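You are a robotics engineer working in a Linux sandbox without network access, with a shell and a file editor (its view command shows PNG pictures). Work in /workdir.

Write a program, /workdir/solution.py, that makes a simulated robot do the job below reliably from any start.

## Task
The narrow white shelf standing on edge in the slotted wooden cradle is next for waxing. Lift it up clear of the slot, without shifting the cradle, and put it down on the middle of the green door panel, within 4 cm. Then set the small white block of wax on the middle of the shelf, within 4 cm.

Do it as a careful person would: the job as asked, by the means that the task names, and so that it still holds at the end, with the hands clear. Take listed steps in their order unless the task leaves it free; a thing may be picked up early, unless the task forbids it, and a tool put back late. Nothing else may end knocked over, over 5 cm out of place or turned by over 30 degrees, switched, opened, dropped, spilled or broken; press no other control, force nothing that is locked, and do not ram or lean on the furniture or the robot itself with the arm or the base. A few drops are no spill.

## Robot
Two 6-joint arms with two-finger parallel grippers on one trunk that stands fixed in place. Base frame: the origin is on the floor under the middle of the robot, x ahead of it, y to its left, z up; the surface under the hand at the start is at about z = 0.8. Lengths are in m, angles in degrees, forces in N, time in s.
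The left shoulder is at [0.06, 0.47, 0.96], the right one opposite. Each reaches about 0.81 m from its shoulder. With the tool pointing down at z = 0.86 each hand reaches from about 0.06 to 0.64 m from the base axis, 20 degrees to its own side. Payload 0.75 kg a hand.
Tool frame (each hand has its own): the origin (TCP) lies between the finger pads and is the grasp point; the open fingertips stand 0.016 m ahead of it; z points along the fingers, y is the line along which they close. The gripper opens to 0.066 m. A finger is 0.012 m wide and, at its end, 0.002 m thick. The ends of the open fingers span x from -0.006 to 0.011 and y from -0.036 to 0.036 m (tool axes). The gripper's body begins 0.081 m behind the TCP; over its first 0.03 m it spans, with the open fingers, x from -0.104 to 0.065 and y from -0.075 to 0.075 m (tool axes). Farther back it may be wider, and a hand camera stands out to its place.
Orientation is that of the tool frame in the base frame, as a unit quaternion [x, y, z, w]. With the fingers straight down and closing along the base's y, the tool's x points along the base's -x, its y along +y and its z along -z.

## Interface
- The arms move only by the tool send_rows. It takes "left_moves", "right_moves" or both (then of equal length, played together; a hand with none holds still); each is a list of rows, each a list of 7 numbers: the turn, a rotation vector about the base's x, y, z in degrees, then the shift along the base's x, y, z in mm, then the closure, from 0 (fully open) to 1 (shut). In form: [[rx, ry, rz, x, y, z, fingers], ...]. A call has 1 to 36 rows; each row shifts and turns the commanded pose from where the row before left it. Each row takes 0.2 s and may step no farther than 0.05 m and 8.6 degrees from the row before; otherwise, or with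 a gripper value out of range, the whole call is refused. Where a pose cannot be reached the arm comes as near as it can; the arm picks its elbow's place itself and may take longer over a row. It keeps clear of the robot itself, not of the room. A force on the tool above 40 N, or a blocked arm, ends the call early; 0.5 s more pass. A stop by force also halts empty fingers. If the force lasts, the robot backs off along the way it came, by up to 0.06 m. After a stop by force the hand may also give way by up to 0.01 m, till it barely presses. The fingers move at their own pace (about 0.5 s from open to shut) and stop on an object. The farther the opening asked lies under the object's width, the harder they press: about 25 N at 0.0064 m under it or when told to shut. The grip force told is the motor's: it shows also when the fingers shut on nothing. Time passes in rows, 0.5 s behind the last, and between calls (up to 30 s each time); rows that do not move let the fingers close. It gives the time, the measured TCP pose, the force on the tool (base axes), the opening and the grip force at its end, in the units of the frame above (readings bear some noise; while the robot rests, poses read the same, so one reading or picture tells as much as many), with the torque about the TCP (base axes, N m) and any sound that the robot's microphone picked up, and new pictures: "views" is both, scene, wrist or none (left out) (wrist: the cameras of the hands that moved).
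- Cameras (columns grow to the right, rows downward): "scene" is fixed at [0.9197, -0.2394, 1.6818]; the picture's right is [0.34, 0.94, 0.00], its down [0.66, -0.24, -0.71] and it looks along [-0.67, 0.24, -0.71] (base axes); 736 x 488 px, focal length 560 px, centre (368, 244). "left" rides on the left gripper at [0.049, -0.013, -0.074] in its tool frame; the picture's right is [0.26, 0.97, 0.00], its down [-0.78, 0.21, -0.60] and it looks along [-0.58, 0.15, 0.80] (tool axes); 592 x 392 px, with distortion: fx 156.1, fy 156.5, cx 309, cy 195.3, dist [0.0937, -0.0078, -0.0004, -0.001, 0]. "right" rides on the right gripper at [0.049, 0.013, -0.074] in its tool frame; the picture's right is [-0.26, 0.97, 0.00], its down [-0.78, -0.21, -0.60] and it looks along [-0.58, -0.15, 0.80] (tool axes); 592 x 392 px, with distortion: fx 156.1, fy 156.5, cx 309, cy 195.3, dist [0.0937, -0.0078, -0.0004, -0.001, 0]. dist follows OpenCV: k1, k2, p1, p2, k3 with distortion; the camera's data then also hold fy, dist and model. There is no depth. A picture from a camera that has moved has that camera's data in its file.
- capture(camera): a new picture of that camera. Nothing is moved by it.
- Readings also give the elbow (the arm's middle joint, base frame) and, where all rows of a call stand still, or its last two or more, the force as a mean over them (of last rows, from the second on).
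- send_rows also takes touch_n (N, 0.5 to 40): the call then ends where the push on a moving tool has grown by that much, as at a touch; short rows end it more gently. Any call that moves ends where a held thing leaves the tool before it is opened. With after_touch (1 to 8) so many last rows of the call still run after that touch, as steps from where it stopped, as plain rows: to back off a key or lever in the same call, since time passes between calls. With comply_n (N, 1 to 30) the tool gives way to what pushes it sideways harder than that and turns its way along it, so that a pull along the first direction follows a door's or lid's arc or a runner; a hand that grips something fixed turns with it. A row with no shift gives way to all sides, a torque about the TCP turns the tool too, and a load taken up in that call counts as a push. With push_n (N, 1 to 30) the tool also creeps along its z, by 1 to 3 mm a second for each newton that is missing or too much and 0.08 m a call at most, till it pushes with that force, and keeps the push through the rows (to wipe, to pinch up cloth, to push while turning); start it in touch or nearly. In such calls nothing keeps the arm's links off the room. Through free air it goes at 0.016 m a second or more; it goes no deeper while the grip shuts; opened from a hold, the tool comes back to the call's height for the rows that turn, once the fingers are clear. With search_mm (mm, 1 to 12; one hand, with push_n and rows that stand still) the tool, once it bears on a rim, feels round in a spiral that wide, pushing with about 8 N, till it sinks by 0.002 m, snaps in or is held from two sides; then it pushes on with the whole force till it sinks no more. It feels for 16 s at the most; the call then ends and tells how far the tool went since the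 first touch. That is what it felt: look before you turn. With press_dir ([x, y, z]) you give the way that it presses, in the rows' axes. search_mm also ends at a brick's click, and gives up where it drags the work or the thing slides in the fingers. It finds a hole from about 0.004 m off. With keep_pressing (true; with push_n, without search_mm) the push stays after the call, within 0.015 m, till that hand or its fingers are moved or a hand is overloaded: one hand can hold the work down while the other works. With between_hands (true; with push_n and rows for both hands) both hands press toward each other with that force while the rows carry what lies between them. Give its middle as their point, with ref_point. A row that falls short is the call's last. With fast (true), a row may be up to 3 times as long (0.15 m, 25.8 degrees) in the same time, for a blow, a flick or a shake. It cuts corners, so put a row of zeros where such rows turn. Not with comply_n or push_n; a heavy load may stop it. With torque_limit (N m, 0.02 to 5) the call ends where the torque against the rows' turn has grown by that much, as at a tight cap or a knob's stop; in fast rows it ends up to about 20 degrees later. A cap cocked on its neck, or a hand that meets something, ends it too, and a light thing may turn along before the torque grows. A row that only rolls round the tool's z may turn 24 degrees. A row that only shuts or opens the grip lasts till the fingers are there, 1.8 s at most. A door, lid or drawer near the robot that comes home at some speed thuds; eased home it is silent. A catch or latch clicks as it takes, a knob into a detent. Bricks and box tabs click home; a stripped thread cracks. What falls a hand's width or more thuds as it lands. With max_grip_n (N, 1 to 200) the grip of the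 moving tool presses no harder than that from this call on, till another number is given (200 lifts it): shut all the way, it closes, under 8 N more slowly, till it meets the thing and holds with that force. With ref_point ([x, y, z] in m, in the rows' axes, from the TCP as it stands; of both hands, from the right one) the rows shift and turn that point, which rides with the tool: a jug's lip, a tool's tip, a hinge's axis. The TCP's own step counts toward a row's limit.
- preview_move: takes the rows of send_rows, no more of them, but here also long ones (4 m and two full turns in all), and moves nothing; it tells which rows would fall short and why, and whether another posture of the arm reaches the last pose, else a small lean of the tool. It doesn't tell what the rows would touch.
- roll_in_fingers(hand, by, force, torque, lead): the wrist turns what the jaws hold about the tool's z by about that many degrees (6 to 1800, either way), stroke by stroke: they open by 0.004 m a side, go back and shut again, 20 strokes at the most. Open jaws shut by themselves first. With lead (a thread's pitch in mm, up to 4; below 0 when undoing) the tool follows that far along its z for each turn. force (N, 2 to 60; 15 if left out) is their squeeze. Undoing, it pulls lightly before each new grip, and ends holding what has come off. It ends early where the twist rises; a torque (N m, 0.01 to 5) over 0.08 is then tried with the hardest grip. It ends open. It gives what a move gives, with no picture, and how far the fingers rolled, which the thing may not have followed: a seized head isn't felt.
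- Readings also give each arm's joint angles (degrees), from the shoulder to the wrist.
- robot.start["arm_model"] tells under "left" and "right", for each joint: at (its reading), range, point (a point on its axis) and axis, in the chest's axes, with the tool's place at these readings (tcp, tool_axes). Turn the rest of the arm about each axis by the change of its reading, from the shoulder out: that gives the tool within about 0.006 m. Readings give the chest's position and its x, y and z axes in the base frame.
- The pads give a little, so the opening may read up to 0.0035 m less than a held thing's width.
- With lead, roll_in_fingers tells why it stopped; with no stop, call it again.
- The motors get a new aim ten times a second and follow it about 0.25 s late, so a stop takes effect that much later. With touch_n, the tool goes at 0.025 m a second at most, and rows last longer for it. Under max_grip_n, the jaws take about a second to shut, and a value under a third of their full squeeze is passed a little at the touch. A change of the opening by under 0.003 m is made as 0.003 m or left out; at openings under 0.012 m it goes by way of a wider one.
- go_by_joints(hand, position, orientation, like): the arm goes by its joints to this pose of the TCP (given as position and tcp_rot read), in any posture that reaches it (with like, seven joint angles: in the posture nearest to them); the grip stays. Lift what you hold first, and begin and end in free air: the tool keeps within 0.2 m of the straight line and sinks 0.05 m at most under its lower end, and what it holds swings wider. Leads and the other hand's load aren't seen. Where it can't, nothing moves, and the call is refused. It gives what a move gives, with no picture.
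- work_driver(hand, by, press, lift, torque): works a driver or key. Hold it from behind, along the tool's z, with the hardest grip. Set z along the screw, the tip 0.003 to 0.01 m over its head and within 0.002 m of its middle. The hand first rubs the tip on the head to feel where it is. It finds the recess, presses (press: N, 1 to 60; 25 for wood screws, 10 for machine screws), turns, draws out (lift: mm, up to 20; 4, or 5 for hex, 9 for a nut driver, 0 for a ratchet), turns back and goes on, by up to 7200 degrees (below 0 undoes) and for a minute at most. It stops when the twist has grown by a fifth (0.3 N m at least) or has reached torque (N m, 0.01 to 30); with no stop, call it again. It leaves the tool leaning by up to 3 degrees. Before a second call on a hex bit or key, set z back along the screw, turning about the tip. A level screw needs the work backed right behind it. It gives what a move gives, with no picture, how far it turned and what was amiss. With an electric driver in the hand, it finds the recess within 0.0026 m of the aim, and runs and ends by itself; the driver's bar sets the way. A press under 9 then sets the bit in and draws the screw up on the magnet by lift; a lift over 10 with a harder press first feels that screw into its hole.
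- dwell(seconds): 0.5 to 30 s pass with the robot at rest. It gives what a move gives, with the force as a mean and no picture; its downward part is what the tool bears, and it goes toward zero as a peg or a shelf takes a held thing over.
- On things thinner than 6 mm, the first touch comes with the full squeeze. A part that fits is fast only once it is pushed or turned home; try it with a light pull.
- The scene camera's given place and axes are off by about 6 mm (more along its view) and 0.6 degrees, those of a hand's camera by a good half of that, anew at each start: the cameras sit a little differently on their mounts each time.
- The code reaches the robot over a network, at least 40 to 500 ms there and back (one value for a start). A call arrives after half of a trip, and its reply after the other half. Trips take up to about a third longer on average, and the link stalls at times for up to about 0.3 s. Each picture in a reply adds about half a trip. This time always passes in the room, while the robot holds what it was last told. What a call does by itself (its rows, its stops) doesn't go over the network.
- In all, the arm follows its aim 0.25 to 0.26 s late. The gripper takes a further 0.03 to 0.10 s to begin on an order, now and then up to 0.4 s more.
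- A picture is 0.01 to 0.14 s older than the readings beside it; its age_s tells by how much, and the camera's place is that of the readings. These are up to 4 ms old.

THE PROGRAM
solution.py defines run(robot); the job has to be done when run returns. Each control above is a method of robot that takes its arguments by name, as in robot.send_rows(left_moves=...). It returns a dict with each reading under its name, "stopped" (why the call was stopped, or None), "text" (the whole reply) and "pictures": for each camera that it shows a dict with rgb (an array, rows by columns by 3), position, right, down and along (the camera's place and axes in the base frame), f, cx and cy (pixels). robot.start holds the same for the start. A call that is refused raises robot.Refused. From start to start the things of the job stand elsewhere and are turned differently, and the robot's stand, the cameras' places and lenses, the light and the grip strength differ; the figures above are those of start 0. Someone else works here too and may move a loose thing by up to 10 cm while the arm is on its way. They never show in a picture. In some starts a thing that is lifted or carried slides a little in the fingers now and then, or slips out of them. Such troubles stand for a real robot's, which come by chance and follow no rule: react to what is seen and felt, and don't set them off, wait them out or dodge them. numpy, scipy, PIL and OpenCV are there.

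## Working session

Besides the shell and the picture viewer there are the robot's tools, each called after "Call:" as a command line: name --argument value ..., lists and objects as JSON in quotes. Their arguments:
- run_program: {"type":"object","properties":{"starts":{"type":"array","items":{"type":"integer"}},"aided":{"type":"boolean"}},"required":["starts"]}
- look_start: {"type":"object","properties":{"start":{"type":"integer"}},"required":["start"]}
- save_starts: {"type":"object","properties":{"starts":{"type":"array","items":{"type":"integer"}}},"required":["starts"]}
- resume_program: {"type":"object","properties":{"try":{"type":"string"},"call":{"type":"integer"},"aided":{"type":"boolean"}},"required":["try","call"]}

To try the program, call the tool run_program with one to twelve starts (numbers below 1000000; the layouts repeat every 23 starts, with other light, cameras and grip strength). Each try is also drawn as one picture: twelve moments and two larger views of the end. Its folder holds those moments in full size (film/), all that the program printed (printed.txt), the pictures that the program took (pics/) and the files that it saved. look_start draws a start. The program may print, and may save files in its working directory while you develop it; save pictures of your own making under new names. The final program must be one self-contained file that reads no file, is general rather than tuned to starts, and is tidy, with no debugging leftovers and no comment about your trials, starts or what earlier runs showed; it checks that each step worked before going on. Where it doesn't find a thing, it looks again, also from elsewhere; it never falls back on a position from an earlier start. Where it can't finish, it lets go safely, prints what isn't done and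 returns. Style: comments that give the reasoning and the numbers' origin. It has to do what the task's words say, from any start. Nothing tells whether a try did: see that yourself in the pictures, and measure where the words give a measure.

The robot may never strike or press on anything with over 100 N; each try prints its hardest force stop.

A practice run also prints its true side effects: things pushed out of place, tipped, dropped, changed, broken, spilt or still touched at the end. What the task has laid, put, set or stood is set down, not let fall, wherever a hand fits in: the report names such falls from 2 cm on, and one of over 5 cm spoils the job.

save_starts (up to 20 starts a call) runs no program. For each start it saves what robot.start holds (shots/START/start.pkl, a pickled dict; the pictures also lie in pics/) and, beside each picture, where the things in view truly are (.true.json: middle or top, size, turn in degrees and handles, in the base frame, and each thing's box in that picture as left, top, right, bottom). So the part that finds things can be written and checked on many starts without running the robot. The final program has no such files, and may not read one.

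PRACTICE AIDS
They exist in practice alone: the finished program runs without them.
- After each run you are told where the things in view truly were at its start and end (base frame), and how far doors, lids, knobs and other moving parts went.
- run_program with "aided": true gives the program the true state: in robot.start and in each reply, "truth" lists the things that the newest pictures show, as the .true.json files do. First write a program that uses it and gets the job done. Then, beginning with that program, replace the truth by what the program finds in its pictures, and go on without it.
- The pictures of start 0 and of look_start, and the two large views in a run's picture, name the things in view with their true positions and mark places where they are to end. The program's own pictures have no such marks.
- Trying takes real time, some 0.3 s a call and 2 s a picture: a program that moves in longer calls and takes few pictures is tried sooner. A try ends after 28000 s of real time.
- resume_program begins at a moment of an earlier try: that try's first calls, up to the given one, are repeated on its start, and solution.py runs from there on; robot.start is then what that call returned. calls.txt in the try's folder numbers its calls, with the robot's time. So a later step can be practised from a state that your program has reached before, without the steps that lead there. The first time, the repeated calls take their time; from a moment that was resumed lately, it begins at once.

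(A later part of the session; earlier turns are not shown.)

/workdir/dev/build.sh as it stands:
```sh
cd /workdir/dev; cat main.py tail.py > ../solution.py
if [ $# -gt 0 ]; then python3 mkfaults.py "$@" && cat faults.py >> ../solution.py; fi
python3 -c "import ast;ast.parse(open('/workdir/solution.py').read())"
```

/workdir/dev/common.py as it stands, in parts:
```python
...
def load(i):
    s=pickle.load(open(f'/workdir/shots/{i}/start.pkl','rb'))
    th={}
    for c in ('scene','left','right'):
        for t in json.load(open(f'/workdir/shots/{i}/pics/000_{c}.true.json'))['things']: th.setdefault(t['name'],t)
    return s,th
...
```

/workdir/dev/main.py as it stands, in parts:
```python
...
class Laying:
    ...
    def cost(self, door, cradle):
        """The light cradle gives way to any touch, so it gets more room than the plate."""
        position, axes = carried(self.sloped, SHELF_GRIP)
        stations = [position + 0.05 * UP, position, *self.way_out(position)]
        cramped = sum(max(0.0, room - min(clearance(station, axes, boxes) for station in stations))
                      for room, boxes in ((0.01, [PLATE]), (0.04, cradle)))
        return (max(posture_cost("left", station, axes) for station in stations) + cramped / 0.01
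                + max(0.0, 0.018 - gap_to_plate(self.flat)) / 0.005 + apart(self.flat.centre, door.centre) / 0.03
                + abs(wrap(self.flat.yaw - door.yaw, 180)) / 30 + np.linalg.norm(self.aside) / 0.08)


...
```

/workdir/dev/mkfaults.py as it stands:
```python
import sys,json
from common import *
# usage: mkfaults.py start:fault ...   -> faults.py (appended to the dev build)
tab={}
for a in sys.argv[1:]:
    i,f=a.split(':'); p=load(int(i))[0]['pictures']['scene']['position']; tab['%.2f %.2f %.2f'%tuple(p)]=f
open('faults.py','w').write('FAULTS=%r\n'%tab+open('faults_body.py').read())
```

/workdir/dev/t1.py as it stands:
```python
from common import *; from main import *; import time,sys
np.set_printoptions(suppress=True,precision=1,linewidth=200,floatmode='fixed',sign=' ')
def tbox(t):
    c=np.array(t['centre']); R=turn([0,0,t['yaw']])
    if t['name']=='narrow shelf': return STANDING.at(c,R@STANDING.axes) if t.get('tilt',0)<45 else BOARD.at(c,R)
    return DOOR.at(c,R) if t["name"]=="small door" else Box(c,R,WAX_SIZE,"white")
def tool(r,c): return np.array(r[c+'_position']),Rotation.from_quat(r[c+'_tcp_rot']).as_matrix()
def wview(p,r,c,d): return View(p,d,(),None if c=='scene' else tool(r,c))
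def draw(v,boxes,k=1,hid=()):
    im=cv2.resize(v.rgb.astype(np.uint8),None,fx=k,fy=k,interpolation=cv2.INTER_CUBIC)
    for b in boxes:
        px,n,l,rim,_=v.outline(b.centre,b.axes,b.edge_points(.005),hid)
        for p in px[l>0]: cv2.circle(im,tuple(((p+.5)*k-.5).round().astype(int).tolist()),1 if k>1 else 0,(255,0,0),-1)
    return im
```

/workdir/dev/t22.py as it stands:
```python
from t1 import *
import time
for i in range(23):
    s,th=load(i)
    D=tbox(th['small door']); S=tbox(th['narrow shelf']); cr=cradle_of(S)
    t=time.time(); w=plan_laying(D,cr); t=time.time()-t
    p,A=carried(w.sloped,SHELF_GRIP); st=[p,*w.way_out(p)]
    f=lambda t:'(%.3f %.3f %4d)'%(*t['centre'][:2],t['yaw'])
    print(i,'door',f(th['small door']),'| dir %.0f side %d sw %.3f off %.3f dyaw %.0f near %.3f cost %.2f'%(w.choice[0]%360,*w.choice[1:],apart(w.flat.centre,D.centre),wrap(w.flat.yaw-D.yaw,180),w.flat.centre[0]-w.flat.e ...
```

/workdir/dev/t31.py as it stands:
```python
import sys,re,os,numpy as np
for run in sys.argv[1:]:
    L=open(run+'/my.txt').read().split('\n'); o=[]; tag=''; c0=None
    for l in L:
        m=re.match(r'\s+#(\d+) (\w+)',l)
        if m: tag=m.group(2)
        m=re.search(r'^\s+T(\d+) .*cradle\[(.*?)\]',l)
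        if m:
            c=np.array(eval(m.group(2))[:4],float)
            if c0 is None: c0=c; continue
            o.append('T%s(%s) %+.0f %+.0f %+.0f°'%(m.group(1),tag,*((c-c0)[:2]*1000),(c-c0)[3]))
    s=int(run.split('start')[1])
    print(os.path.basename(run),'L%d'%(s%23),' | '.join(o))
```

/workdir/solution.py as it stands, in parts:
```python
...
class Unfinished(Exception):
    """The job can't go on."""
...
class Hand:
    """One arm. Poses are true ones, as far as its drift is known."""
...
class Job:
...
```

```bash
cd /workdir && python3 - <<'E'
import pickle
for run in ('014_start35','013_start58','013_start55'):
    log=pickle.load(open(f'runs/{run}/log.pkl','rb'))
    print(run,[ (j['range']) for j in log[0][1]['arm_model']['left']['joints']] if 'joints' in log[0][1]['arm_model']['left'] else log[0][1]['arm_model']['left'].keys())
    for tag,r in log[1:]:
        if tag in('carry_shelf','lower_shelf','release_shelf') and 'left_moves' in r['call']: print('  ',tag,r['left_joint angles'])
E
```

```text
014_start35 dict_keys(['at', 'range', 'point', 'axis', 'slides', 'tcp', 'tool_axes'])
   carry_shelf [48.7, 21.7, 0.0, 93.8, 48.8, 15.7, 13.8]
   carry_shelf [47.3, 24.5, 0.0, 96.9, 85.7, 15.2, -22.3]
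   lower_shelf [47.7, 25.1, 0.0, 100.9, 120.2, 13.4, -55.3]
   lower_shelf [47.4, 26.3, 0.0, 102.4, 129.2, 14.8, -65.1]
   lower_shelf [46.3, 27.2, 0.0, 103.9, 133.0, 17.0, -69.7]
   lower_shelf [45.9, 28.6, 0.0, 104.7, 134.1, 18.9, -68.1]
   lower_shelf [46.0, 30.1, 0.0, 105.5, 139.3, 20.0, -73.0]
   lower_shelf [45.9, 30.6, 0.0, 105.7, 140.2, 21.4, -73.9]
   lower_shelf [45.9, 30.8, 0.0, 105.9, 141.1, 21.7, -74.6]
   release_shelf [45.8, 31.2, 0.0, 106.1, 140.7, 21.8, -74.5]
   release_shelf [45.8, 32.7, 0.0, 106.1, 142.0, 22.3, -76.0]
   release_shelf [45.7, 33.5, 0.0, 105.7, 143.4, 23.7, -77.7]
   release_shelf [45.1, 33.6, 0.0, 106.1, 142.8, 24.8, -77.7]
   release_shelf [44.3, 32.3, 0.0, 107.9, 141.4, 24.7, -76.6]
   release_shelf [43.0, 31.3, 0.0, 109.6, 139.9, 25.2, -76.0]
   release_shelf [41.4, 30.6, 0.0, 111.5, 138.6, 27.3, -76.5]
   release_shelf [39.7, 30.4, 0.0, 113.7, 138.2, 28.0, -77.0]
   release_shelf [39.6, 29.7, 0.0, 113.7, 137.0, 28.3, -75.8]
   release_shelf [40.0, 29.6, 0.0, 113.5, 138.4, 28.4, -76.6]
   release_shelf [40.5, 13.1, 0.0, 106.1, 86.0, 18.2, -20.1]
013_start58 dict_keys(['at', 'range', 'point', 'axis', 'slides', 'tcp', 'tool_axes'])
   carry_shelf [47.9, 21.5, 0.0, 94.6, 53.2, 16.2, 9.2]
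   carry_shelf [47.5, 24.2, 0.0, 97.1, 85.1, 15.0, -21.3]
   lower_shelf [48.1, 24.7, 0.0, 99.7, 103.7, 11.1, -39.4]
   lower_shelf [48.1, 25.4, 0.0, 101.5, 113.6, 11.3, -50.2]
   lower_shelf [47.7, 26.4, 0.0, 103.4, 124.4, 13.2, -61.2]
   lower_shelf [46.9, 26.9, 0.0, 103.5, 122.9, 14.6, -60.0]
   lower_shelf [46.8, 28.9, 0.0, 103.7, 129.8, 16.6, -64.0]
   lower_shelf [47.1, 29.8, 0.0, 104.5, 135.6, 17.2, -69.5]
   release_shelf [47.1, 30.0, 0.0, 104.6, 135.3, 17.7, -68.6]
   release_shelf [47.0, 31.0, 0.0, 104.7, 137.5, 18.3, -71.0]
   release_shelf [47.0, 32.6, 0.0, 104.7, 140.9, 19.8, -74.5]
   release_shelf [46.1, 32.7, 0.0, 105.9, 140.0, 21.6, -74.5]
   release_shelf [45.0, 31.4, 0.0, 107.7, 137.6, 21.9, -72.8]
   release_shelf [43.5, 30.3, 0.0, 109.5, 136.1, 22.2, -72.4]
   release_shelf [42.1, 29.1, 0.0, 111.7, 136.4, 23.8, -73.7]
   release_shelf [41.2, 28.3, 0.0, 112.4, 135.1, 24.7, -72.6]
   release_shelf [40.9, 12.0, 0.0, 105.8, 73.1, 18.4, -7.1]
013_start55 dict_keys(['at', 'range', 'point', 'axis', 'slides', 'tcp', 'tool_axes'])
   carry_shelf [49.1, 19.1, 0.0, 100.5, 66.5, 21.7, -9.1]
   lower_shelf [46.7, 20.7, 0.0, 101.8, 85.4, 27.3, -26.1]
   lower_shelf [46.3, 22.3, 0.0, 102.2, 86.7, 28.6, -27.4]
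   lower_shelf [46.1, 23.9, 0.0, 102.7, 89.9, 28.6, -31.8]
   lower_shelf [45.9, 25.6, 0.0, 103.2, 93.9, 28.5, -36.5]
   lower_shelf [45.8, 27.1, 0.0, 103.3, 96.5, 28.4, -39.0]
   lower_shelf [45.4, 28.9, 0.0, 104.5, 107.2, 30.7, -50.7]
   lower_shelf [45.3, 29.1, 0.0, 104.6, 107.8, 30.7, -50.9]
   release_shelf [45.1, 29.4, 0.0, 104.8, 107.7, 30.5, -50.6]
   release_shelf [45.3, 30.8, 0.0, 104.8, 110.1, 30.5, -53.1]
   release_shelf [45.4, 31.7, 0.0, 104.8, 110.6, 31.3, -53.9]
   release_shelf [44.5, 31.8, 0.0, 105.7, 111.4, 32.6, -55.5]
   release_shelf [43.3, 31.0, 0.0, 107.0, 111.0, 33.0, -56.0]
   release_shelf [41.6, 29.7, 0.0, 108.6, 109.4, 33.3, -55.8]
   release_shelf [39.9, 28.6, 0.0, 110.2, 109.3, 35.4, -56.5]
   release_shelf [39.1, 28.0, 0.0, 110.2, 107.2, 35.7, -55.4]
   release_shelf [38.9, 13.2, 0.0, 102.5, 74.4, 35.6, -15.5]
```

```bash
cd /workdir/dev && sed -i 's/((0.01, \[PLATE\]), (0.04, cradle))/((0.01, [PLATE]), (0.025, cradle))/' main.py && python3 t22.py | grep -E "^(3|9|12) "
```

```text
3 door (0.347 -0.052  175) | dir 260 side -1 sw 0.000 off 0.018 dyaw -5 near 0.197 cost 1.38 post 0.41 plate [117, 109, 118] cradle [64, 50, 41] 0.04s
9 door (0.352 -0.030   -1) | dir 259 side -1 sw 0.000 off 0.018 dyaw -10 near 0.201 cost 1.01 post 0.08 plate [123, 115, 126] cradle [55, 46, 34] 0.04s
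12 door (0.424 -0.037  175) | dir 265 side -1 sw 0.025 off 0.000 dyaw 0 near 0.259 cost 0.75 post 0.44 plate [156, 149, 133] cradle [26, 26, 30] 0.04s
```

```bash
cd /workdir && sh dev/build.sh && tail -3 solution.py
```

```text
        note(traceback.format_exc()); print("EXCEPTION")
    finally:
        open("my.txt", "w").write("\n".join(_out) + "\n"); pickle.dump(p.log, open("log.pkl", "wb"))
```

Call:
run_program --starts '[35,81,78,72,71,74,65,67,75,82,83,68]' --aided true

```text
start 35: the program ran to its end; ended at 135 s after 92 calls; force stops 0; side effects: none; picture: runs/015_start35/film.png
truly, at the start (base frame, m): narrow shelf middle [0.489, 0.22, 0.878], turned -90.0 degrees; small door middle [0.424, -0.037, 0.808], turned 175.0 degrees; wax block middle [0.36, 0.117, 0.812], turned -97.0 degrees; edging cradle middle [0.489, 0.22, 0.83], turned -90.0 degrees; pot of worktop oil middle [0.659, 0.25, 0.833], turned -90.0 degrees; pencilled batten middle [0.569, -0.21, 0.809], turned 180.0 degrees
truly, at the end (base frame, m): narrow shelf middle [0.421, -0.027, 0.824], turned -2.0 degrees; small door middle [0.424, -0.037, 0.808], turned 175.0 degrees; wax block middle [0.422, -0.015, 0.844], turned -53.0 degrees; pencilled batten middle [0.569, -0.21, 0.809], turned 180.0 degrees; slice of bread middle [0.39, -0.479, 0.807]; edging cradle middle [0.487, 0.22, 0.83], turned -90.0 degrees; tin of wax middle [0.819, -0.135, 0.862], turned -87.0 degrees

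start 81: the program ran to its end; ended at 161 s after 89 calls; force stops 0; side effects: none; picture: runs/015_start81/film.png
truly, at the start (base frame, m): narrow shelf middle [0.489, 0.22, 0.878], turned -90.0 degrees; small door middle [0.424, -0.037, 0.808], turned 175.0 degrees; wax block middle [0.36, 0.117, 0.812], turned -97.0 degrees; edging cradle middle [0.489, 0.22, 0.83], turned -90.0 degrees; pot of worktop oil middle [0.659, 0.25, 0.833], turned -90.0 degrees; pencilled batten middle [0.569, -0.21, 0.809], turned 180.0 degrees
truly, at the end (base frame, m): narrow shelf middle [0.42, -0.042, 0.824], turned -4.0 degrees; small door middle [0.424, -0.037, 0.808], turned 175.0 degrees; wax block middle [0.427, -0.034, 0.844], turned -55.0 degrees; pencilled batten middle [0.569, -0.21, 0.809], turned 180.0 degrees; slice of bread middle [0.39, -0.479, 0.807]; edging cradle middle [0.488, 0.22, 0.83], turned -90.0 degrees; tin of wax middle [0.819, -0.135, 0.862], turned -87.0 degrees

start 78: the program ran to its end; ended at 173 s after 107 calls; force stops 0; side effects: none; picture: runs/015_start78/film.png
truly, at the start (base frame, m): narrow shelf middle [0.48, 0.23, 0.878], turned -90.0 degrees; small door middle [0.352, -0.03, 0.808], turned -1.0 degrees; wax block middle [0.359, 0.215, 0.812], turned 19.0 degrees; edging cradle middle [0.48, 0.23, 0.83], turned -90.0 degrees; pot of worktop oil middle [0.65, 0.26, 0.833], turned -90.0 degrees; paint pot middle [0.68, 0.42, 0.833], turned -90.0 degrees; pencilled batten middle [0.56, -0.2, 0.809], turned 180.0 degrees
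truly, at the end (base frame, m): narrow shelf middle [0.368, -0.032, 0.824], turned -6.0 degrees; small door middle [0.352, -0.03, 0.808], turned -1.0 degrees; wax block middle [0.351, -0.05, 0.844], turned -62.0 degrees; pencilled batten middle [0.56, -0.2, 0.809], turned 180.0 degrees; edging cradle middle [0.484, 0.23, 0.83], turned -90.0 degrees

start 72: the program ran to its end; ended at 128 s after 88 calls; force stops 0; side effects: none; picture: runs/015_start72/film.png
truly, at the start (base frame, m): narrow shelf middle [0.48, 0.217, 0.878], turned -90.0 degrees; small door middle [0.347, -0.052, 0.808], turned 175.0 degrees; wax block middle [0.323, 0.227, 0.812], turned -121.0 degrees; edging cradle middle [0.48, 0.217, 0.83], turned -90.0 degrees; pencilled batten middle [0.56, -0.213, 0.809], turned 180.0 degrees
truly, at the end (base frame, m): narrow shelf middle [0.362, -0.048, 0.824], turned -5.0 degrees; small door middle [0.347, -0.052, 0.808], turned 175.0 degrees; wax block middle [0.362, -0.055, 0.844], turned -64.0 degrees; pencilled batten middle [0.56, -0.213, 0.809], turned 180.0 degrees; slice of bread middle [0.34, -0.529, 0.807]; edging cradle middle [0.476, 0.218, 0.83], turned -90.0 degrees

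start 71: the program ran to its end; ended at 173 s after 110 calls; force stops 0; side effects: none; picture: runs/015_start71/film.png
truly, at the start (base frame, m): narrow shelf middle [0.48, 0.143, 0.878], turned -90.0 degrees; small door middle [0.345, -0.207, 0.808], turned -90.0 degrees; wax block middle [0.366, 0.104, 0.812], turned 52.0 degrees; edging cradle middle [0.48, 0.143, 0.83], turned -90.0 degrees; pencilled batten middle [0.56, -0.287, 0.809], turned -180.0 degrees
truly, at the end (base frame, m): narrow shelf middle [0.339, -0.207, 0.824], turned -100.0 degrees; small door middle [0.345, -0.207, 0.808], turned -90.0 degrees; wax block middle [0.335, -0.201, 0.844], turned 42.0 degrees; slice of bread middle [0.34, -0.529, 0.807]; pencilled batten middle [0.56, -0.287, 0.809], turned -180.0 degrees; slice of bread middle [0.35, -0.669, 0.807]; sandwich press plate middle [0.673, -0.7, 0.893], turned to -0.0 degrees (shut 0.0, open 100.0)
truly, parts that move: sandwich press plate turns from 0 (shut) to 100 (open) degrees: -0 at the start, -0 to -0 on the way, -0 at the end

start 74: the program ran to its end; ended at 192 s after 106 calls; force stops 0; side effects: none; picture: runs/015_start74/film.png
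truly, at the start (base frame, m): narrow shelf middle [0.48, 0.132, 0.878], turned -90.0 degrees; small door middle [0.345, -0.218, 0.808], turned -90.0 degrees; wax block middle [0.334, 0.085, 0.812], turned -15.0 degrees; edging cradle middle [0.48, 0.132, 0.83], turned -90.0 degrees; pencilled batten middle [0.56, -0.298, 0.809], turned 180.0 degrees
truly, at the end (base frame, m): narrow shelf middle [0.343, -0.219, 0.824], turned -112.0 degrees; small door middle [0.345, -0.218, 0.808], turned -90.0 degrees; wax block middle [0.346, -0.212, 0.844], turned -49.0 degrees; slice of bread middle [0.34, -0.529, 0.807]; pencilled batten middle [0.56, -0.298, 0.809], turned 180.0 degrees; slice of bread middle [0.349, -0.669, 0.807]; sandwich press plate middle [0.673, -0.7, 0.893], turned to -0.0 degrees (shut 0.0, open 100.0)
truly, parts that move: sandwich press plate turns from 0 (shut) to 100 (open) degrees: -0 at the start, -0 to -0 on the way, -0 at the end

start 65: the program ran to its end; ended at 150 s after 97 calls; force stops 0; side effects: none; picture: runs/015_start65/film.png
truly, at the start (base frame, m): narrow shelf middle [0.48, 0.13, 0.878], turned -90.0 degrees; small door middle [0.345, -0.22, 0.808], turned -90.0 degrees; wax block middle [0.353, 0.094, 0.812], turned 71.0 degrees; edging cradle middle [0.48, 0.13, 0.83], turned -90.0 degrees; pot of worktop oil middle [0.65, 0.16, 0.833], turned -90.0 degrees; pencilled batten middle [0.56, -0.3, 0.809], turned 180.0 degrees
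truly, at the end (base frame, m): narrow shelf middle [0.362, -0.227, 0.824], turned -104.0 degrees; small door middle [0.345, -0.22, 0.808], turned -90.0 degrees; wax block middle [0.367, -0.225, 0.844], turned 38.0 degrees; slice of bread middle [0.34, -0.529, 0.807]; pencilled batten middle [0.56, -0.3, 0.809], turned 180.0 degrees; slice of bread middle [0.349, -0.669, 0.807]; sandwich press plate middle [0.673, -0.7, 0.893], turned to -0.0 degrees (shut 0.0, open 100.0)
truly, parts that move: sandwich press plate turns from 0 (shut) to 100 (open) degrees: -0 at the start, -0 to -0 on the way, -0 at the end

start 67: the program ran to its end; ended at 153 s after 85 calls; force stops 0; side effects: none; picture: runs/015_start67/film.png
truly, at the start (base frame, m): narrow shelf middle [0.48, 0.272, 0.878], turned -90.0 degrees; small door middle [0.297, -0.012, 0.808], turned 92.0 degrees; wax block middle [0.262, 0.186, 0.812], turned -162.0 degrees; slice of bread middle [0.34, -0.479, 0.807]; slice of bread middle [0.35, -0.619, 0.807]; sandwich press plate middle [0.673, -0.65, 0.893], turned to -0.0 degrees (shut 0.0, open 100.0); edging cradle middle [0.48, 0.272, 0.83], turned -90.0 degrees; sandwich press switch middle [0.559, -0.76, 0.828], turned to -7.0 degrees (shut -7.0, open 7.0); sandwich press middle [0.696, -0.65, 0.834], turned -90.0 degrees; pencilled batten middle [0.56, -0.158, 0.809], turned -180.0 degrees; side plate middle [0.36, -0.83, 0.81], turned -180.0 degrees
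truly, at the end (base frame, m): narrow shelf middle [0.298, -0.013, 0.824], turned -89.0 degrees; small door middle [0.297, -0.012, 0.808], turned 92.0 degrees; wax block middle [0.295, -0.017, 0.844], turned -155.0 degrees; pencilled batten middle [0.56, -0.158, 0.809], turned -180.0 degrees; slice of bread middle [0.34, -0.479, 0.807]; edging cradle middle [0.481, 0.272, 0.83], turned -90.0 degrees
truly, parts that move: sandwich press plate turns from 0 (shut) to 100 (open) degrees: -0 at the start, -0 to -0 on the way, -0 at the end; sandwich press switch turns from -7 (shut) to 7 (open) degrees: -7 at the start, -7 to -7 on the way, -7 at the end

start 75: the program ran to its end; ended at 166 s after 103 calls; force stops 0; side effects: none; picture: runs/015_start75/film.png
truly, at the start (base frame, m): narrow shelf middle [0.48, 0.251, 0.878], turned -90.0 degrees; small door middle [0.316, -0.121, 0.808], turned 95.0 degrees; wax block middle [0.426, 0.094, 0.812], turned 123.0 degrees; edging cradle middle [0.48, 0.251, 0.83], turned -90.0 degrees; pencilled batten middle [0.56, -0.179, 0.809], turned -180.0 degrees
truly, at the end (base frame, m): narrow shelf middle [0.303, -0.121, 0.824], turned -85.0 degrees; small door middle [0.316, -0.121, 0.808], turned 95.0 degrees; wax block middle [0.309, -0.122, 0.844], turned 112.0 degrees; slice of bread middle [0.34, -0.479, 0.807]; pencilled batten middle [0.56, -0.179, 0.809], turned -180.0 degrees; edging cradle middle [0.479, 0.251, 0.83], turned -91.0 degrees; slice of bread middle [0.35, -0.619, 0.807]

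start 82: the program ran to its end; ended at 127 s after 89 calls; force stops 0; side effects: none; picture: runs/015_start82/film.png
truly, at the start (base frame, m): narrow shelf middle [0.43, 0.12, 0.878], turned -90.0 degrees; small door middle [0.295, -0.23, 0.808], turned -90.0 degrees; wax block middle [0.337, -0.026, 0.812], turned 166.0 degrees; edging cradle middle [0.43, 0.12, 0.83], turned -90.0 degrees; pot of worktop oil middle [0.6, 0.15, 0.833], turned -90.0 degrees; pencilled batten middle [0.51, -0.31, 0.809], turned -180.0 degrees
truly, at the end (base frame, m): narrow shelf middle [0.312, -0.231, 0.824], turned -111.0 degrees; small door middle [0.295, -0.23, 0.808], turned -90.0 degrees; wax block middle [0.312, -0.222, 0.844], turned 130.0 degrees; slice of bread middle [0.34, -0.579, 0.807]; pencilled batten middle [0.51, -0.31, 0.809], turned -180.0 degrees; slice of bread middle [0.35, -0.719, 0.807]

start 83: the program ran to its end; ended at 184 s after 107 calls; force stops 0; side effects: none; picture: runs/015_start83/film.png
truly, at the start (base frame, m): narrow shelf middle [0.44, 0.12, 0.878], turned -90.0 degrees; small door middle [0.305, -0.23, 0.808], turned -90.0 degrees; wax block middle [0.295, 0.05, 0.812], turned -111.0 degrees; edging cradle middle [0.44, 0.12, 0.83], turned -90.0 degrees; pot of worktop oil middle [0.61, 0.15, 0.833], turned -90.0 degrees; pencilled batten middle [0.52, -0.31, 0.809], turned 180.0 degrees
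truly, at the end (base frame, m): narrow shelf middle [0.321, -0.23, 0.824], turned -113.0 degrees; small door middle [0.304, -0.23, 0.808], turned -90.0 degrees; wax block middle [0.322, -0.226, 0.844], turned -137.0 degrees; slice of bread middle [0.34, -0.579, 0.807]; pencilled batten middle [0.52, -0.31, 0.809], turned 180.0 degrees; slice of bread middle [0.349, -0.719, 0.807]

start 68: the program ran to its end; ended at 197 s after 107 calls; force stops 0; side effects: none; picture: runs/015_start68/film.png
truly, at the start (base frame, m): narrow shelf middle [0.48, 0.151, 0.878], turned -90.0 degrees; small door middle [0.324, -0.161, 0.808], turned 91.0 degrees; wax block middle [0.255, 0.087, 0.812], turned 46.0 degrees; edging cradle middle [0.48, 0.151, 0.83], turned -90.0 degrees; pot of worktop oil middle [0.65, 0.181, 0.833], turned -90.0 degrees; pencilled batten middle [0.56, -0.279, 0.809], turned 180.0 degrees
truly, at the end (base frame, m): narrow shelf middle [0.322, -0.164, 0.824], turned -95.0 degrees; small door middle [0.324, -0.161, 0.808], turned 91.0 degrees; wax block middle [0.322, -0.159, 0.844], turned 51.0 degrees; slice of bread middle [0.34, -0.579, 0.807]; pencilled batten middle [0.56, -0.279, 0.809], turned 180.0 degrees; slice of bread middle [0.349, -0.719, 0.807]
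```

```bash
cd /workdir && python3 dev/summ.py runs/015*; python3 dev/t31.py runs/015*; sed -n '/^measured/,$p' runs/015_start78/my.txt | cut -c1-200
```

```text
015_start35 D0.90 W0.87/0.91 S0.69 s0.61 n0.82 n0.36 H0.86/0.88/y54.7 H0.89/0.87/y52.7 F0.90 M10/0.77 Xp0.00/-0.08/-0.08 Xw0.78/0.46/0.41 [l20] w0.62 w0.43 w0.40 F0.90 M11/0.76 Xp0.46/0.43/0.36 Fz (13.2, '#82set_down_wax') 
015_start65 D0.80 W0.91/0.94 S0.53 s0.66 n0.92 n0.71 H0.78/0.90/y26.1 H0.82/0.79/y24.5 F0.82 M19/0.76 Xp0.00/-0.08/-0.08 Xw0.71/0.45/0.35 [r20] w0.80 w0.77 w0.68 W0.72/0.80 F0.81 M18/0.78 Xp0.52/0.44/0.33 Fz (20.8, '#88set_down_wax') 
015_start67 D0.51 W0.58/0.91 S0.37 s0.60 n0.87 n0.65 H0.89/0.69/y25.5 H0.73/0.59/y27.5 F0.81 M1/0.56 Xp0.00/-0.08/-0.08 Xw0.74/0.37/0.35 [l0] w0.76 w0.73 w0.69 F0.83 M1/0.60 Xp0.67/0.41/0.35 Fz (12.5, '#75set_down_wax') 
015_start68 D0.75 W0.76/0.91 S0.33 s0.66 n0.90 n0.56 H0.84/0.77/y28.8 H0.80/0.71/y29.2 F0.85 M4/0.73 Xp0.00/-0.08/-0.08 Xw0.72/0.45/0.30 [r10] w0.84 w0.05 W0.67/0.78 F0.85 M4/0.73 Xp0.00/-0.08/-0.08 Xw0.73/0.43/0.27 [r15] w0.81 w0.65 w0.71 W0.67/0.81 F0.84 M4/0.74 Xp0.61/0.38/0.29 Fz (14.3, '#97set_down_wax') 
015_start71 D0.78 W0.91/0.86 S0.47 s0.70 n0.90 n0.55 H0.83/0.88/y39.0 H0.87/0.84/y38.6 F0.75 M6/0.78 Xp0.00/-0.08/-0.08 Xw0.71/0.39/0.29 [r25] w0.69 w0.00 W0.78/0.69 F0.73 M6/0.79 Xp0.00/-0.08/-0.08 Xw0.69/0.43/0.35 [r15] w0.72 w0.69 w0.68 W0.79/0.67 F0.74 M6/0.78 Xp0.32/0.18/0.16 Fz (20.5, '#101set_down_wax') 
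015_start72 D0.86 W0.89/0.90 S0.54 s0.65 n0.90 n0.66 H0.81/0.74/y59.0 H0.82/0.86/y59.5 F0.81 M17/0.78 Xp0.00/-0.08/-0.08 Xw0.73/0.46/0.35 [l15] w0.69 w0.60 w0.64 F0.81 M17/0.78 Xp0.58/0.44/0.40 Fz (10.5, '#78set_down_wax') 
015_start74 D0.92 W0.90/0.93 S0.55 s0.64 n0.90 n0.56 H0.84/0.89/y37.9 H0.88/0.75/y42.9 F0.83 M3/0.77 Xp0.00/-0.08/-0.08 Xw0.74/0.46/0.39 [r15] w0.76 w0.03 W0.73/0.76 F0.86 M3/0.79 Xp0.00/-0.08/-0.08 Xw0.74/0.42/0.36 [r35] w0.77 w0.70 w0.64 W0.71/0.79 F0.86 M3/0.78 Xp0.54/0.23/0.29 Fz (18.1, '#96set_down_wax') 
015_start75 D0.92 W0.94/0.92 S0.49 s0.66 n0.86 n0.47 H0.85/0.93/y37.1 H0.84/0.89/y38.8 F0.86 M13/0.71 Xp0.00/-0.08/-0.08 Xw0.81/0.40/0.43 [l25] w0.78 w0.79 w0.04 F0.86 M13/0.71 Xp0.00/-0.08/-0.08 Xw0.83/0.43/0.42 [l25] w0.68 w0.67 w0.62 F0.85 M13/0.71 Xp0.58/0.21/0.20 Fz (10.6, '#93set_down_wax') 
015_start78 D0.73 W0.75/0.86 S0.46 s0.53 n0.83 n0.69 H0.77/0.74/y48.1 H0.81/0.84/y51.3 F0.77 M17/0.77 Xp0.00/-0.08/-0.08 Xw0.76/0.39/0.35 [l10] w0.83 w0.00 F0.76 M17/0.77 Xp0.00/-0.08/-0.08 Xw0.76/0.42/0.36 [l10] w0.80 w0.78 w0.74 F0.77 M16/0.78 Xp0.46/0.27/0.20 Fz (18.3, '#97set_down_wax') 
015_start81 D0.93 W0.91/0.90 S0.56 s0.67 n0.85 n0.22 H0.91/0.88/y44.3 H0.91/0.87/y43.2 F0.81 M4/0.86 Xp0.00/-0.08/-0.08 Xw0.78/0.41/0.36 [l20] w0.66 w0.54 w0.69 F0.81 M4/0.87 Xp0.57/0.30/0.32 Fz (12.3, '#79set_down_wax') 
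015_start82 D0.93 W0.93/0.92 S0.69 s0.58 n0.86 n0.77 H0.89/0.91/y28.3 H0.92/0.81/y28.9 F0.86 M17/0.81 Xp0.00/-0.08/-0.08 Xw0.75/0.50/0.34 [r0] w0.77 w0.79 w0.81 W0.82/0.77 F0.90 M17/0.84 Xp0.53/0.37/0.31 Fz (14.1, '#80set_down_wax') 
015_start83 D0.93 W0.95/0.91 S0.48 s0.64 n0.80 n0.50 H0.89/0.90/y46.6 H0.88/0.77/y46.5 F0.85 M15/0.83 Xp0.00/-0.08/-0.08 Xw0.82/0.46/0.33 [r5] w0.74 w0.00 W0.80/0.79 F0.84 M15/0.81 Xp0.00/-0.08/-0.08 Xw0.79/0.46/0.40 [r30] w0.74 w0.59 w0.66 W0.77/0.79 F0.84 M15/0.82 Xp0.52/0.23/0.21 Fz (9.1, '#70rest') 
015_start35 L12 T31(carry_shelf) -2 +0 +0°
015_start65 L19 
015_start67 L21 T30(carry_shelf) +1 +0 +0°
015_start68 L22 T32(carry_shelf) -1 +0 +0°
015_start71 L2 T32(carry_shelf) -1 +0 +0°
015_start72 L3 T29(carry_shelf) -4 +1 +0°
015_start74 L5 T34(carry_shelf) +1 +0 +0°
015_start75 L6 T28(carry_shelf) -1 +0 -1°
015_start78 L9 T38(carry_shelf) +4 +0 +0°
015_start81 L12 T31(carry_shelf) -1 +0 +0°
015_start82 L13 
015_start83 L14 T32(carry_shelf) -2 +0 +0°
measured <0.341 -0.037 0.808 y-0.8 t0.0,0.0> <0.357 -0.039 0.824 y174.2 t0.0,0.0> 0.01674 0.7694
wax plain ((0, None), (-0.08, None), (-0.08, None))
wax white ((0.7638, <0.353 0.207 0.812 y18.2 t0.0,0.0>), (0.3945, <0.358 0.209 0.819 y18.0 t0.0,0.0>), (0.3471, <0.359 0.204 0.824 y17.8 t0.0,0.0>))
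plan left 18.21 10 True
        #59 take_wax left t97 p[0.3281, 0.2047, 0.9311] w0.0657 F[-7.7, 8.9, -0.4]
wrist wax 0.11 <0.356 0.230 0.812 y21.2 t0.0,0.0> 0.8283
   fitted <0.356 0.230 0.812 y21.2 t0.0,0.0> 0.8283 [0.0 0.0 0.0 -1.6 2.5 -0.1]
        #61 take_wax left t100 p[0.3378, 0.2103, 0.9142] w0.0657 F[1.2, -1.0, 6.6]
        #62 take_wax left t101 p[0.3422, 0.221, 0.892] w0.0657 F[0.6, -1.9, 6.5]
        #63 take_wax left t103 p[0.3461, 0.2279, 0.8825] w0.0657 F[-2.6, 1.1, 3.9]
      T64 wax[0.372, 0.295, 0.812, 19.0, 0]
wrist wax 0.06 None 0
        #65 back_off left t104 p[0.3425, 0.2302, 0.8873] w0.0657 F[0.5, 0.1, -8.8]
        #66 back_off left t106 p[0.3421, 0.226, 0.9065] w0.0657 F[1.4, 0.1, -8.4]
        #67 back_off left t107 p[0.3411, 0.2254, 0.9262] w0.0657 F[1.8, -0.7, -9.0]
        #68 back_off left t109 p[0.3419, 0.2239, 1.0021] w0.0657 F[2.0, -0.2, -8.1]
        #69 rest left t111 p[0.304, 0.4562, 1.1069] w0.0657 F[1.4, -0.7, -7.3]
flat <0.357 -0.039 0.824 y174.2 t0.0,0.0> 0.7648
measured <0.341 -0.037 0.808 y-0.8 t0.0,0.0> <0.357 -0.039 0.824 y174.2 t0.0,0.0> 0.01678 0.7702
wax plain ((0, None), (-0.08, None), (-0.08, None))
wax white ((0.7588, <0.367 0.287 0.812 y19.3 t0.0,0.0>), (0.4169, <0.371 0.286 0.819 y18.2 t0.0,0.0>), (0.3565, <0.370 0.281 0.824 y26.3 t0.0,0.0>))
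plan left 19.31 10 True
        #72 take_wax left t124 p[0.3397, 0.2859, 0.9388] w0.0657 F[-6.3, 6.0, 1.1]
        #73 take_wax left t125 p[0.3484, 0.2794, 0.9314] w0.0657 F[-9.1, 6.3, -0.2]
wrist wax 0.11 <0.365 0.307 0.812 y21.9 t0.0,0.0> 0.8005
   fitted <0.365 0.307 0.812 y21.9 t0.0,0.0> 0.8005 [0.0 0.0 0.0 -1.7 2.5 -0.1]
        #75 take_wax left t128 p[0.3554, 0.2867, 0.9125] w0.0657 F[0.4, -0.7, 7.5]
        #76 take_wax left t129 p[0.3549, 0.2985, 0.8916] w0.0657 F[-0.1, -1.2, 5.8]
        #77 take_wax left t130 p[0.355, 0.3034, 0.8822] w0.0657 F[-0.5, -0.3, 5.8]
wrist wax 0.06 <0.371 0.307 0.812 y22.2 t0.0,0.0> 0.7797
   fitted <0.375 0.306 0.812 y19.0 t0.0,0.0> 0.7656 [-0.1 0.0 -2.0 -1.1 -1.8 -3.3]
        #79 take_wax left t133 p[0.3639, 0.307, 0.859] w0.0657 F[-9.4, 6.3, 1.2]
        #80 take_wax left t134 p[0.3694, 0.3053, 0.8551] w0.0657 F[-8.0, 5.4, 2.5]
wrist wax 0.03 <0.375 0.305 0.812 y19.1 t0.0,0.0> 0.743
   fitted <0.375 0.305 0.812 y16.7 t0.0,0.0> 0.7524 [0.0 0.0 -1.4 -1.4 -0.9 -5.5]
        #82 take_wax left t136 p[0.3756, 0.3031, 0.8464] w0.0657 F[1.4, -0.2, 6.7]
        #83 take_wax left t137 p[0.3731, 0.304, 0.8339] w0.0657 F[2.1, -1.2, 7.2]
        #84 take_wax left t138 p[0.3739, 0.3046, 0.8242] w0.0657 F[1.6, -1.9, 6.7]
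at wax 0.00144
        #85 take_wax left t140 p[0.374, 0.305, 0.8238] w0.0388 F[2.6, -2.9, 8.8]
        #86 take_wax left t141 p[0.3711, 0.3069, 0.8241] w0.0388 F[3.9, -1.9, -6.4]
        #87 take_wax left t142 p[0.3712, 0.307, 0.8299] w0.0388 F[0.9, 0.1, -9.7]
        #88 take_wax left t143 p[0.3748, 0.3049, 0.8395] w0.0388 F[-0.7, -0.4, -10.0]
        #89 take_wax left t145 p[0.3766, 0.303, 0.9336] w0.0388 F[0.9, -1.0, -8.8]
        #90 set_down_wax left t149 p[0.36, -0.0372, 0.9481] w0.0388 F[-12.8, 23.7, -6.0]
        #91 set_down_wax left t150 p[0.3593, -0.0394, 0.9275] w0.0388 F[1.9, -3.1, 5.7]
        #92 set_down_wax left t152 p[0.3582, -0.0369, 0.9] w0.0388 F[3.0, -3.9, 4.2]
        #93 set_down_wax left t153 p[0.3569, -0.0384, 0.8828] w0.0388 F[2.9, -2.2, 5.2]
set 0.002054 5.2
        #94 set_down_wax left t154 p[0.357, -0.0392, 0.8725] w0.0388 F[1.7, -3.5, 5.9]
        #95 set_down_wax left t156 p[0.3567, -0.039, 0.8619] w0.0388 F[0.6, 0.2, 5.1]
        #96 set_down_wax left t157 p[0.3573, -0.0397, 0.8612] w0.0388 F[-5.9, 10.4, 7.7]
        #97 set_down_wax left t158 p[0.3583, -0.0406, 0.8603] w0.0388 F[5.5, -9.7, 18.3]
set 0.006885 18.3
        #98 back_off left t159 p[0.357, -0.0384, 0.85] w0.0657 F[1.7, -3.4, 9.4]
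        #99 back_off left t160 p[0.3549, -0.0343, 0.8499] w0.0657 F[6.4, -11.1, -1.1]
        #100 back_off left t162 p[0.3533, -0.0324, 0.858] w0.0657 F[0.6, -2.6, -8.0]
        #101 back_off left t163 p[0.3561, -0.035, 0.8787] w0.0657 F[3.9, -4.8, -6.1]
        #102 back_off left t165 p[0.3555, -0.0336, 0.8992] w0.0657 F[0.5, -2.6, -8.5]
        #103 back_off left t166 p[0.3572, -0.0359, 0.9715] w0.0657 F[-1.0, 0.0, -7.5]
        #104 rest left t170 p[0.2987, 0.4588, 1.121] w0.0657 F[2.2, -0.7, -7.5]
        #105 rest left t171 p[0.2993, 0.4615, 1.1061] w0.0657 F[8.4, -1.5, 7.2]
      T106 wax[0.351, -0.05, 0.844, -62.0, 0]
flat <0.357 -0.038 0.824 y174.0 t0.0,0.0> 0.7678
measured <0.341 -0.037 0.808 y-0.8 t0.0,0.0> <0.357 -0.038 0.824 y174.0 t0.0,0.0> 0.0163 0.7794
wax plain ((0.4608, <0.345 -0.057 0.844 y116.8 t0.0,0.0>), (0.2663, <0.345 -0.060 0.851 y119.5 t0.0,0.0>), (0.2015, <0.354 -0.051 0.856 y75.7 t0.0,0.0>))
```

```bash
cd /workdir && sh dev/build.sh && cat >> solution.py <<'E'
_oh = Hand.holds
def _holds(s, w):
    if s.name == "left" and abs(w - 0.016) < 1e-6 and s.closure == 1:
        from PIL import Image
        _holds.n = getattr(_holds, "n", 0) + 1
        Image.fromarray(s.robot.capture(camera="left")["pictures"]["left"]["rgb"]).save("hold%d.png" % _holds.n)
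    return _oh(s, w)
Hand.holds = _holds
def _stop(s): raise Unfinished("enough")
Job.measure_shelf = _stop
E
```

```text
(no output)
```

Call:
run_program --starts '[72,35,56]' --aided true

```text
start 72: the program ran to its end; ended at 77 s after 59 calls; force stops 0; side effects: none; picture: runs/016_start72/film.png
truly, at the start (base frame, m): narrow shelf middle [0.48, 0.217, 0.878], turned -90.0 degrees; small door middle [0.347, -0.052, 0.808], turned 175.0 degrees; wax block middle [0.323, 0.227, 0.812], turned -121.0 degrees; edging cradle middle [0.48, 0.217, 0.83], turned -90.0 degrees; pencilled batten middle [0.56, -0.213, 0.809], turned 180.0 degrees
truly, at the end (base frame, m): narrow shelf middle [0.364, -0.043, 0.824], turned -5.0 degrees; small door middle [0.347, -0.052, 0.808], turned 175.0 degrees; wax block middle [0.323, 0.227, 0.812], turned -121.0 degrees; pencilled batten middle [0.56, -0.213, 0.809], turned 180.0 degrees; slice of bread middle [0.34, -0.529, 0.807]; edging cradle middle [0.477, 0.217, 0.83], turned -90.0 degrees
Stopped: enough.
Not done: laying the shelf on the middle of the door panel.
Not done: setting the wax on the middle of the shelf.

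start 35: the program ran to its end; ended at 85 s after 63 calls; force stops 0; side effects: none; picture: runs/016_start35/film.png
truly, at the start (base frame, m): narrow shelf middle [0.489, 0.22, 0.878], turned -90.0 degrees; small door middle [0.424, -0.037, 0.808], turned 175.0 degrees; wax block middle [0.36, 0.117, 0.812], turned -97.0 degrees; edging cradle middle [0.489, 0.22, 0.83], turned -90.0 degrees; pot of worktop oil middle [0.659, 0.25, 0.833], turned -90.0 degrees; pencilled batten middle [0.569, -0.21, 0.809], turned 180.0 degrees
truly, at the end (base frame, m): narrow shelf middle [0.421, -0.028, 0.824], turned -2.0 degrees; small door middle [0.424, -0.036, 0.808], turned 175.0 degrees; wax block middle [0.345, 0.147, 0.812], turned -96.0 degrees; pencilled batten middle [0.569, -0.21, 0.809], turned 180.0 degrees; slice of bread middle [0.39, -0.479, 0.807]; edging cradle middle [0.487, 0.22, 0.83], turned -90.0 degrees; tin of wax middle [0.819, -0.135, 0.862], turned -87.0 degrees
Stopped: enough.
Not done: laying the shelf on the middle of the door panel.
Not done: setting the wax on the middle of the shelf.

start 56: the program ran to its end; ended at 78 s after 59 calls; force stops 0; side effects: none; picture: runs/016_start56/film.png
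truly, at the start (base frame, m): narrow shelf middle [0.48, 0.261, 0.878], turned -90.0 degrees; small door middle [0.345, -0.089, 0.808], turned -90.0 degrees; wax block middle [0.37, 0.143, 0.812], turned -160.0 degrees; pencilled batten middle [0.56, -0.169, 0.809], turned -180.0 degrees; edging cradle middle [0.48, 0.261, 0.83], turned -90.0 degrees
truly, at the end (base frame, m): narrow shelf middle [0.339, -0.091, 0.824], turned -91.0 degrees; small door middle [0.345, -0.089, 0.808], turned -90.0 degrees; wax block middle [0.37, 0.143, 0.812], turned -160.0 degrees; pencilled batten middle [0.56, -0.169, 0.809], turned -180.0 degrees; slice of bread middle [0.34, -0.529, 0.807]; edging cradle middle [0.481, 0.261, 0.83], turned -90.0 degrees
Stopped: enough.
Not done: laying the shelf on the middle of the door panel.
Not done: setting the wax on the middle of the shelf.
```

```bash
cd /workdir; for r in 016_start35 015_start35 015_start81; do echo == $r; grep -E "held|release_shelf| T[0-9]+ " runs/$r/my.txt | tail -19 | cut -c1-170; done; python3 - <<'E'
from PIL import Image
import glob
M=Image.new('RGB',(6*296,3*196))
for j,s in enumerate((72,35,56)):
    fs=sorted(glob.glob(f'/workdir/runs/016_start{s}/hold*.png')); print(fs)
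    for i,f in enumerate(fs[:6]): M.paste(Image.open(f).resize((296,196)),(i*296,j*196))
M.save('/tmp/a.png')
E
```

```text
== 016_start35
      T19 shelf[0.486, 0.22, 0.878, -90.0, 1] cradle[0.487, 0.22, 0.83, -90.0, 0]
      T31 shelf[0.486, 0.22, 0.933, -91.0, 1]
      T33 shelf[0.493, 0.221, 0.995, -89.0, 1]
      T35 shelf[0.414, -0.035, 0.94, -8.0, 48]
      T37 shelf[0.415, -0.049, 0.915, -10.0, 53]
held <0.424 -0.036 0.808 y174.6 t0.0,0.0> <0.414 -0.051 0.920 y171.5 t2.5,37.4> 0.8471 0.8757 [-4.1 54.7 6.7] [2.2 -0.1 -4.5]
      T44 shelf[0.427, -0.033, 0.88, -6.0, 57]
      T45 shelf[0.427, -0.033, 0.879, -6.0, 57]
held <0.424 -0.036 0.808 y174.6 t0.0,0.0> <0.430 -0.039 0.888 y172.8 t-3.5,34.8> 0.8774 0.8671 [3.3 53.3 19.5] [2.0 3.9 -4.1]
      T52 shelf[0.421, -0.029, 0.851, -3.0, 61]
        #53 release_shelf left t72 p[0.4232, 0.0248, 0.8573] w0.0659 F[0.2, 2.9, 2.7]
        #54 release_shelf left t73 p[0.4246, 0.0239, 0.8535] w0.0651 F[-11.6, 12.6, 11.0]
        #55 release_shelf left t74 p[0.4277, 0.0209, 0.8532] w0.0648 F[-11.8, 14.0, 12.9]
        #56 release_shelf left t74 p[0.4258, 0.0237, 0.853] w0.0640 F[12.6, -17.0, 1.5]
        #57 release_shelf left t76 p[0.4198, 0.0341, 0.853] w0.0640 F[12.2, -14.6, 1.1]
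        #58 release_shelf left t77 p[0.4141, 0.0441, 0.8528] w0.0640 F[11.3, -16.2, 4.1]
        #59 release_shelf left t78 p[0.4091, 0.0554, 0.8523] w0.0640 F[11.1, -14.2, 2.4]
        #60 release_shelf left t79 p[0.4052, 0.0668, 0.8517] w0.0640 F[10.5, -14.6, 3.5]
        #61 release_shelf left t80 p[0.4037, 0.0719, 0.9654] w0.0656 F[-0.1, -1.1, -6.9]
== 015_start35
      T2 shelf[0.489, 0.22, 0.878, -90.0, 0] door[0.424, -0.037, 0.808, 175.0, 0] wax[0.36, 0.117, 0.812, -97.0, 0] cradle[0.489, 0.22, 0.83, -90.0, 0]
      T31 shelf[0.419, -0.048, 0.915, -9.0, 54] cradle[0.487, 0.22, 0.83, -90.0, 0]
held <0.424 -0.036 0.808 y174.6 t0.0,0.0> <0.419 -0.051 0.921 y171.9 t1.9,36.9> 0.8553 0.883 [-1.5 54.7 7.9] [1.9 0.1 -3.9]
      T37 shelf[0.427, -0.032, 0.878, -6.0, 57]
      T38 shelf[0.427, -0.032, 0.877, -6.0, 57]
held <0.424 -0.036 0.808 y174.6 t0.0,0.0> <0.430 -0.036 0.885 y172.8 t-3.4,34.9> 0.8937 0.8702 [4.7 52.7 16.8] [1.7 4.0 -3.5]
        #43 release_shelf left t67 p[0.4214, 0.0231, 0.864] w0.0659 F[2.3, -1.3, 3.7]
        #44 release_shelf left t68 p[0.4216, 0.023, 0.8538] w0.0659 F[-10.2, 11.1, 8.3]
        #45 release_shelf left t69 p[0.4252, 0.0194, 0.854] w0.0656 F[-11.9, 12.8, 8.7]
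        #46 release_shelf left t70 p[0.4239, 0.0234, 0.8534] w0.0648 F[12.4, -14.8, -1.0]
        #47 release_shelf left t71 p[0.4179, 0.0346, 0.8535] w0.0648 F[11.6, -12.8, -2.1]
        #48 release_shelf left t72 p[0.4124, 0.0457, 0.8532] w0.0648 F[11.8, -14.5, -2.5]
        #49 release_shelf left t73 p[0.4074, 0.0562, 0.853] w0.0651 F[10.8, -14.0, -2.4]
        #50 release_shelf left t74 p[0.4032, 0.0657, 0.8532] w0.0653 F[11.4, -13.0, -4.2]
        #51 release_shelf left t75 p[0.4038, 0.0663, 0.9798] w0.0659 F[0.0, -1.1, -7.0]
      T54 shelf[0.421, -0.028, 0.824, -2.0, 90] wax[0.348, 0.141, 0.812, -97.0, 0]
      T91 shelf[0.421, -0.027, 0.824, -2.0, 90] wax[0.422, -0.015, 0.844, -53.0, 0]
== 015_start81
      T2 shelf[0.489, 0.22, 0.878, -90.0, 0] door[0.424, -0.037, 0.808, 175.0, 0] wax[0.36, 0.117, 0.812, -97.0, 0] cradle[0.489, 0.22, 0.83, -90.0, 0]
      T31 shelf[0.421, -0.04, 0.922, -10.0, 54] cradle[0.488, 0.22, 0.83, -90.0, 0]
      T32 shelf[0.421, -0.04, 0.921, -10.0, 54]
held <0.424 -0.035 0.808 y174.6 t0.0,0.0> <0.421 -0.038 0.921 y170.2 t0.4,34.9> 0.9135 0.8839 [-0.0 44.3 -1.0] [-0.3 1.9 -4.6]
      T36 shelf[0.426, -0.036, 0.884, -5.0, 55]
      T37 shelf[0.426, -0.036, 0.883, -5.0, 55]
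held <0.424 -0.035 0.808 y174.6 t0.0,0.0> <0.426 -0.034 0.883 y175.0 t-1.6,33.8> 0.9092 0.8739 [2.3 43.2 4.7] [-1.6 2.8 -3.6]
        #40 release_shelf left t75 p[0.4265, 0.0084, 0.8757] w0.0658 F[-5.7, 8.1, 2.7]
        #41 release_shelf left t76 p[0.4275, 0.0079, 0.8704] w0.0658 F[-0.9, 1.1, 5.4]
        #42 release_shelf left t78 p[0.4265, 0.0076, 0.8604] w0.0658 F[-0.6, 0.8, 4.6]
        #43 release_shelf left t79 p[0.4199, 0.015, 0.8537] w0.0651 F[12.2, -14.6, -4.2]
        #44 release_shelf left t80 p[0.4154, 0.0268, 0.8537] w0.0654 F[9.8, -13.8, -7.9]
        #45 release_shelf left t81 p[0.4123, 0.0399, 0.8592] w0.0657 F[11.0, -14.2, -8.3]
        #46 release_shelf left t83 p[0.4069, 0.0495, 0.8627] w0.0657 F[8.8, -12.6, -9.1]
        #47 release_shelf left t84 p[0.4046, 0.0549, 0.8632] w0.0657 F[10.3, -13.6, -10.2]
        #48 release_shelf left t86 p[0.4063, 0.0563, 0.9985] w0.0657 F[-1.7, -1.8, -7.8]
      T51 shelf[0.421, -0.043, 0.824, -4.0, 90]
      T88 shelf[0.42, -0.042, 0.824, -4.0, 90] wax[0.427, -0.034, 0.844, -55.0, 0]
['/workdir/runs/016_start72/hold1.png', '/workdir/runs/016_start72/hold2.png', '/workdir/runs/016_start72/hold3.png', '/workdir/runs/016_start72/hold4.png', '/workdir/runs/016_start72/hold5.png', '/workdir/runs/016_start72/hold6.png', '/workdir/runs/016_start72/hold7.png']
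['/workdir/runs/016_start35/hold1.png', '/workdir/runs/016_start35/hold2.png', '/workdir/runs/016_start35/hold3.png', '/workdir/runs/016_start35/hold4.png', '/workdir/runs/016_start35/hold5.png', '/workdir/runs/016_start35/hold6.png', '/workdir/runs/016_start35/hold7.png']
['/workdir/runs/016_start56/hold1.png', '/workdir/runs/016_start56/hold2.png', '/workdir/runs/016_start56/hold3.png', '/workdir/runs/016_start56/hold4.png', '/workdir/runs/016_start56/hold5.png', '/workdir/runs/016_start56/hold6.png']
```

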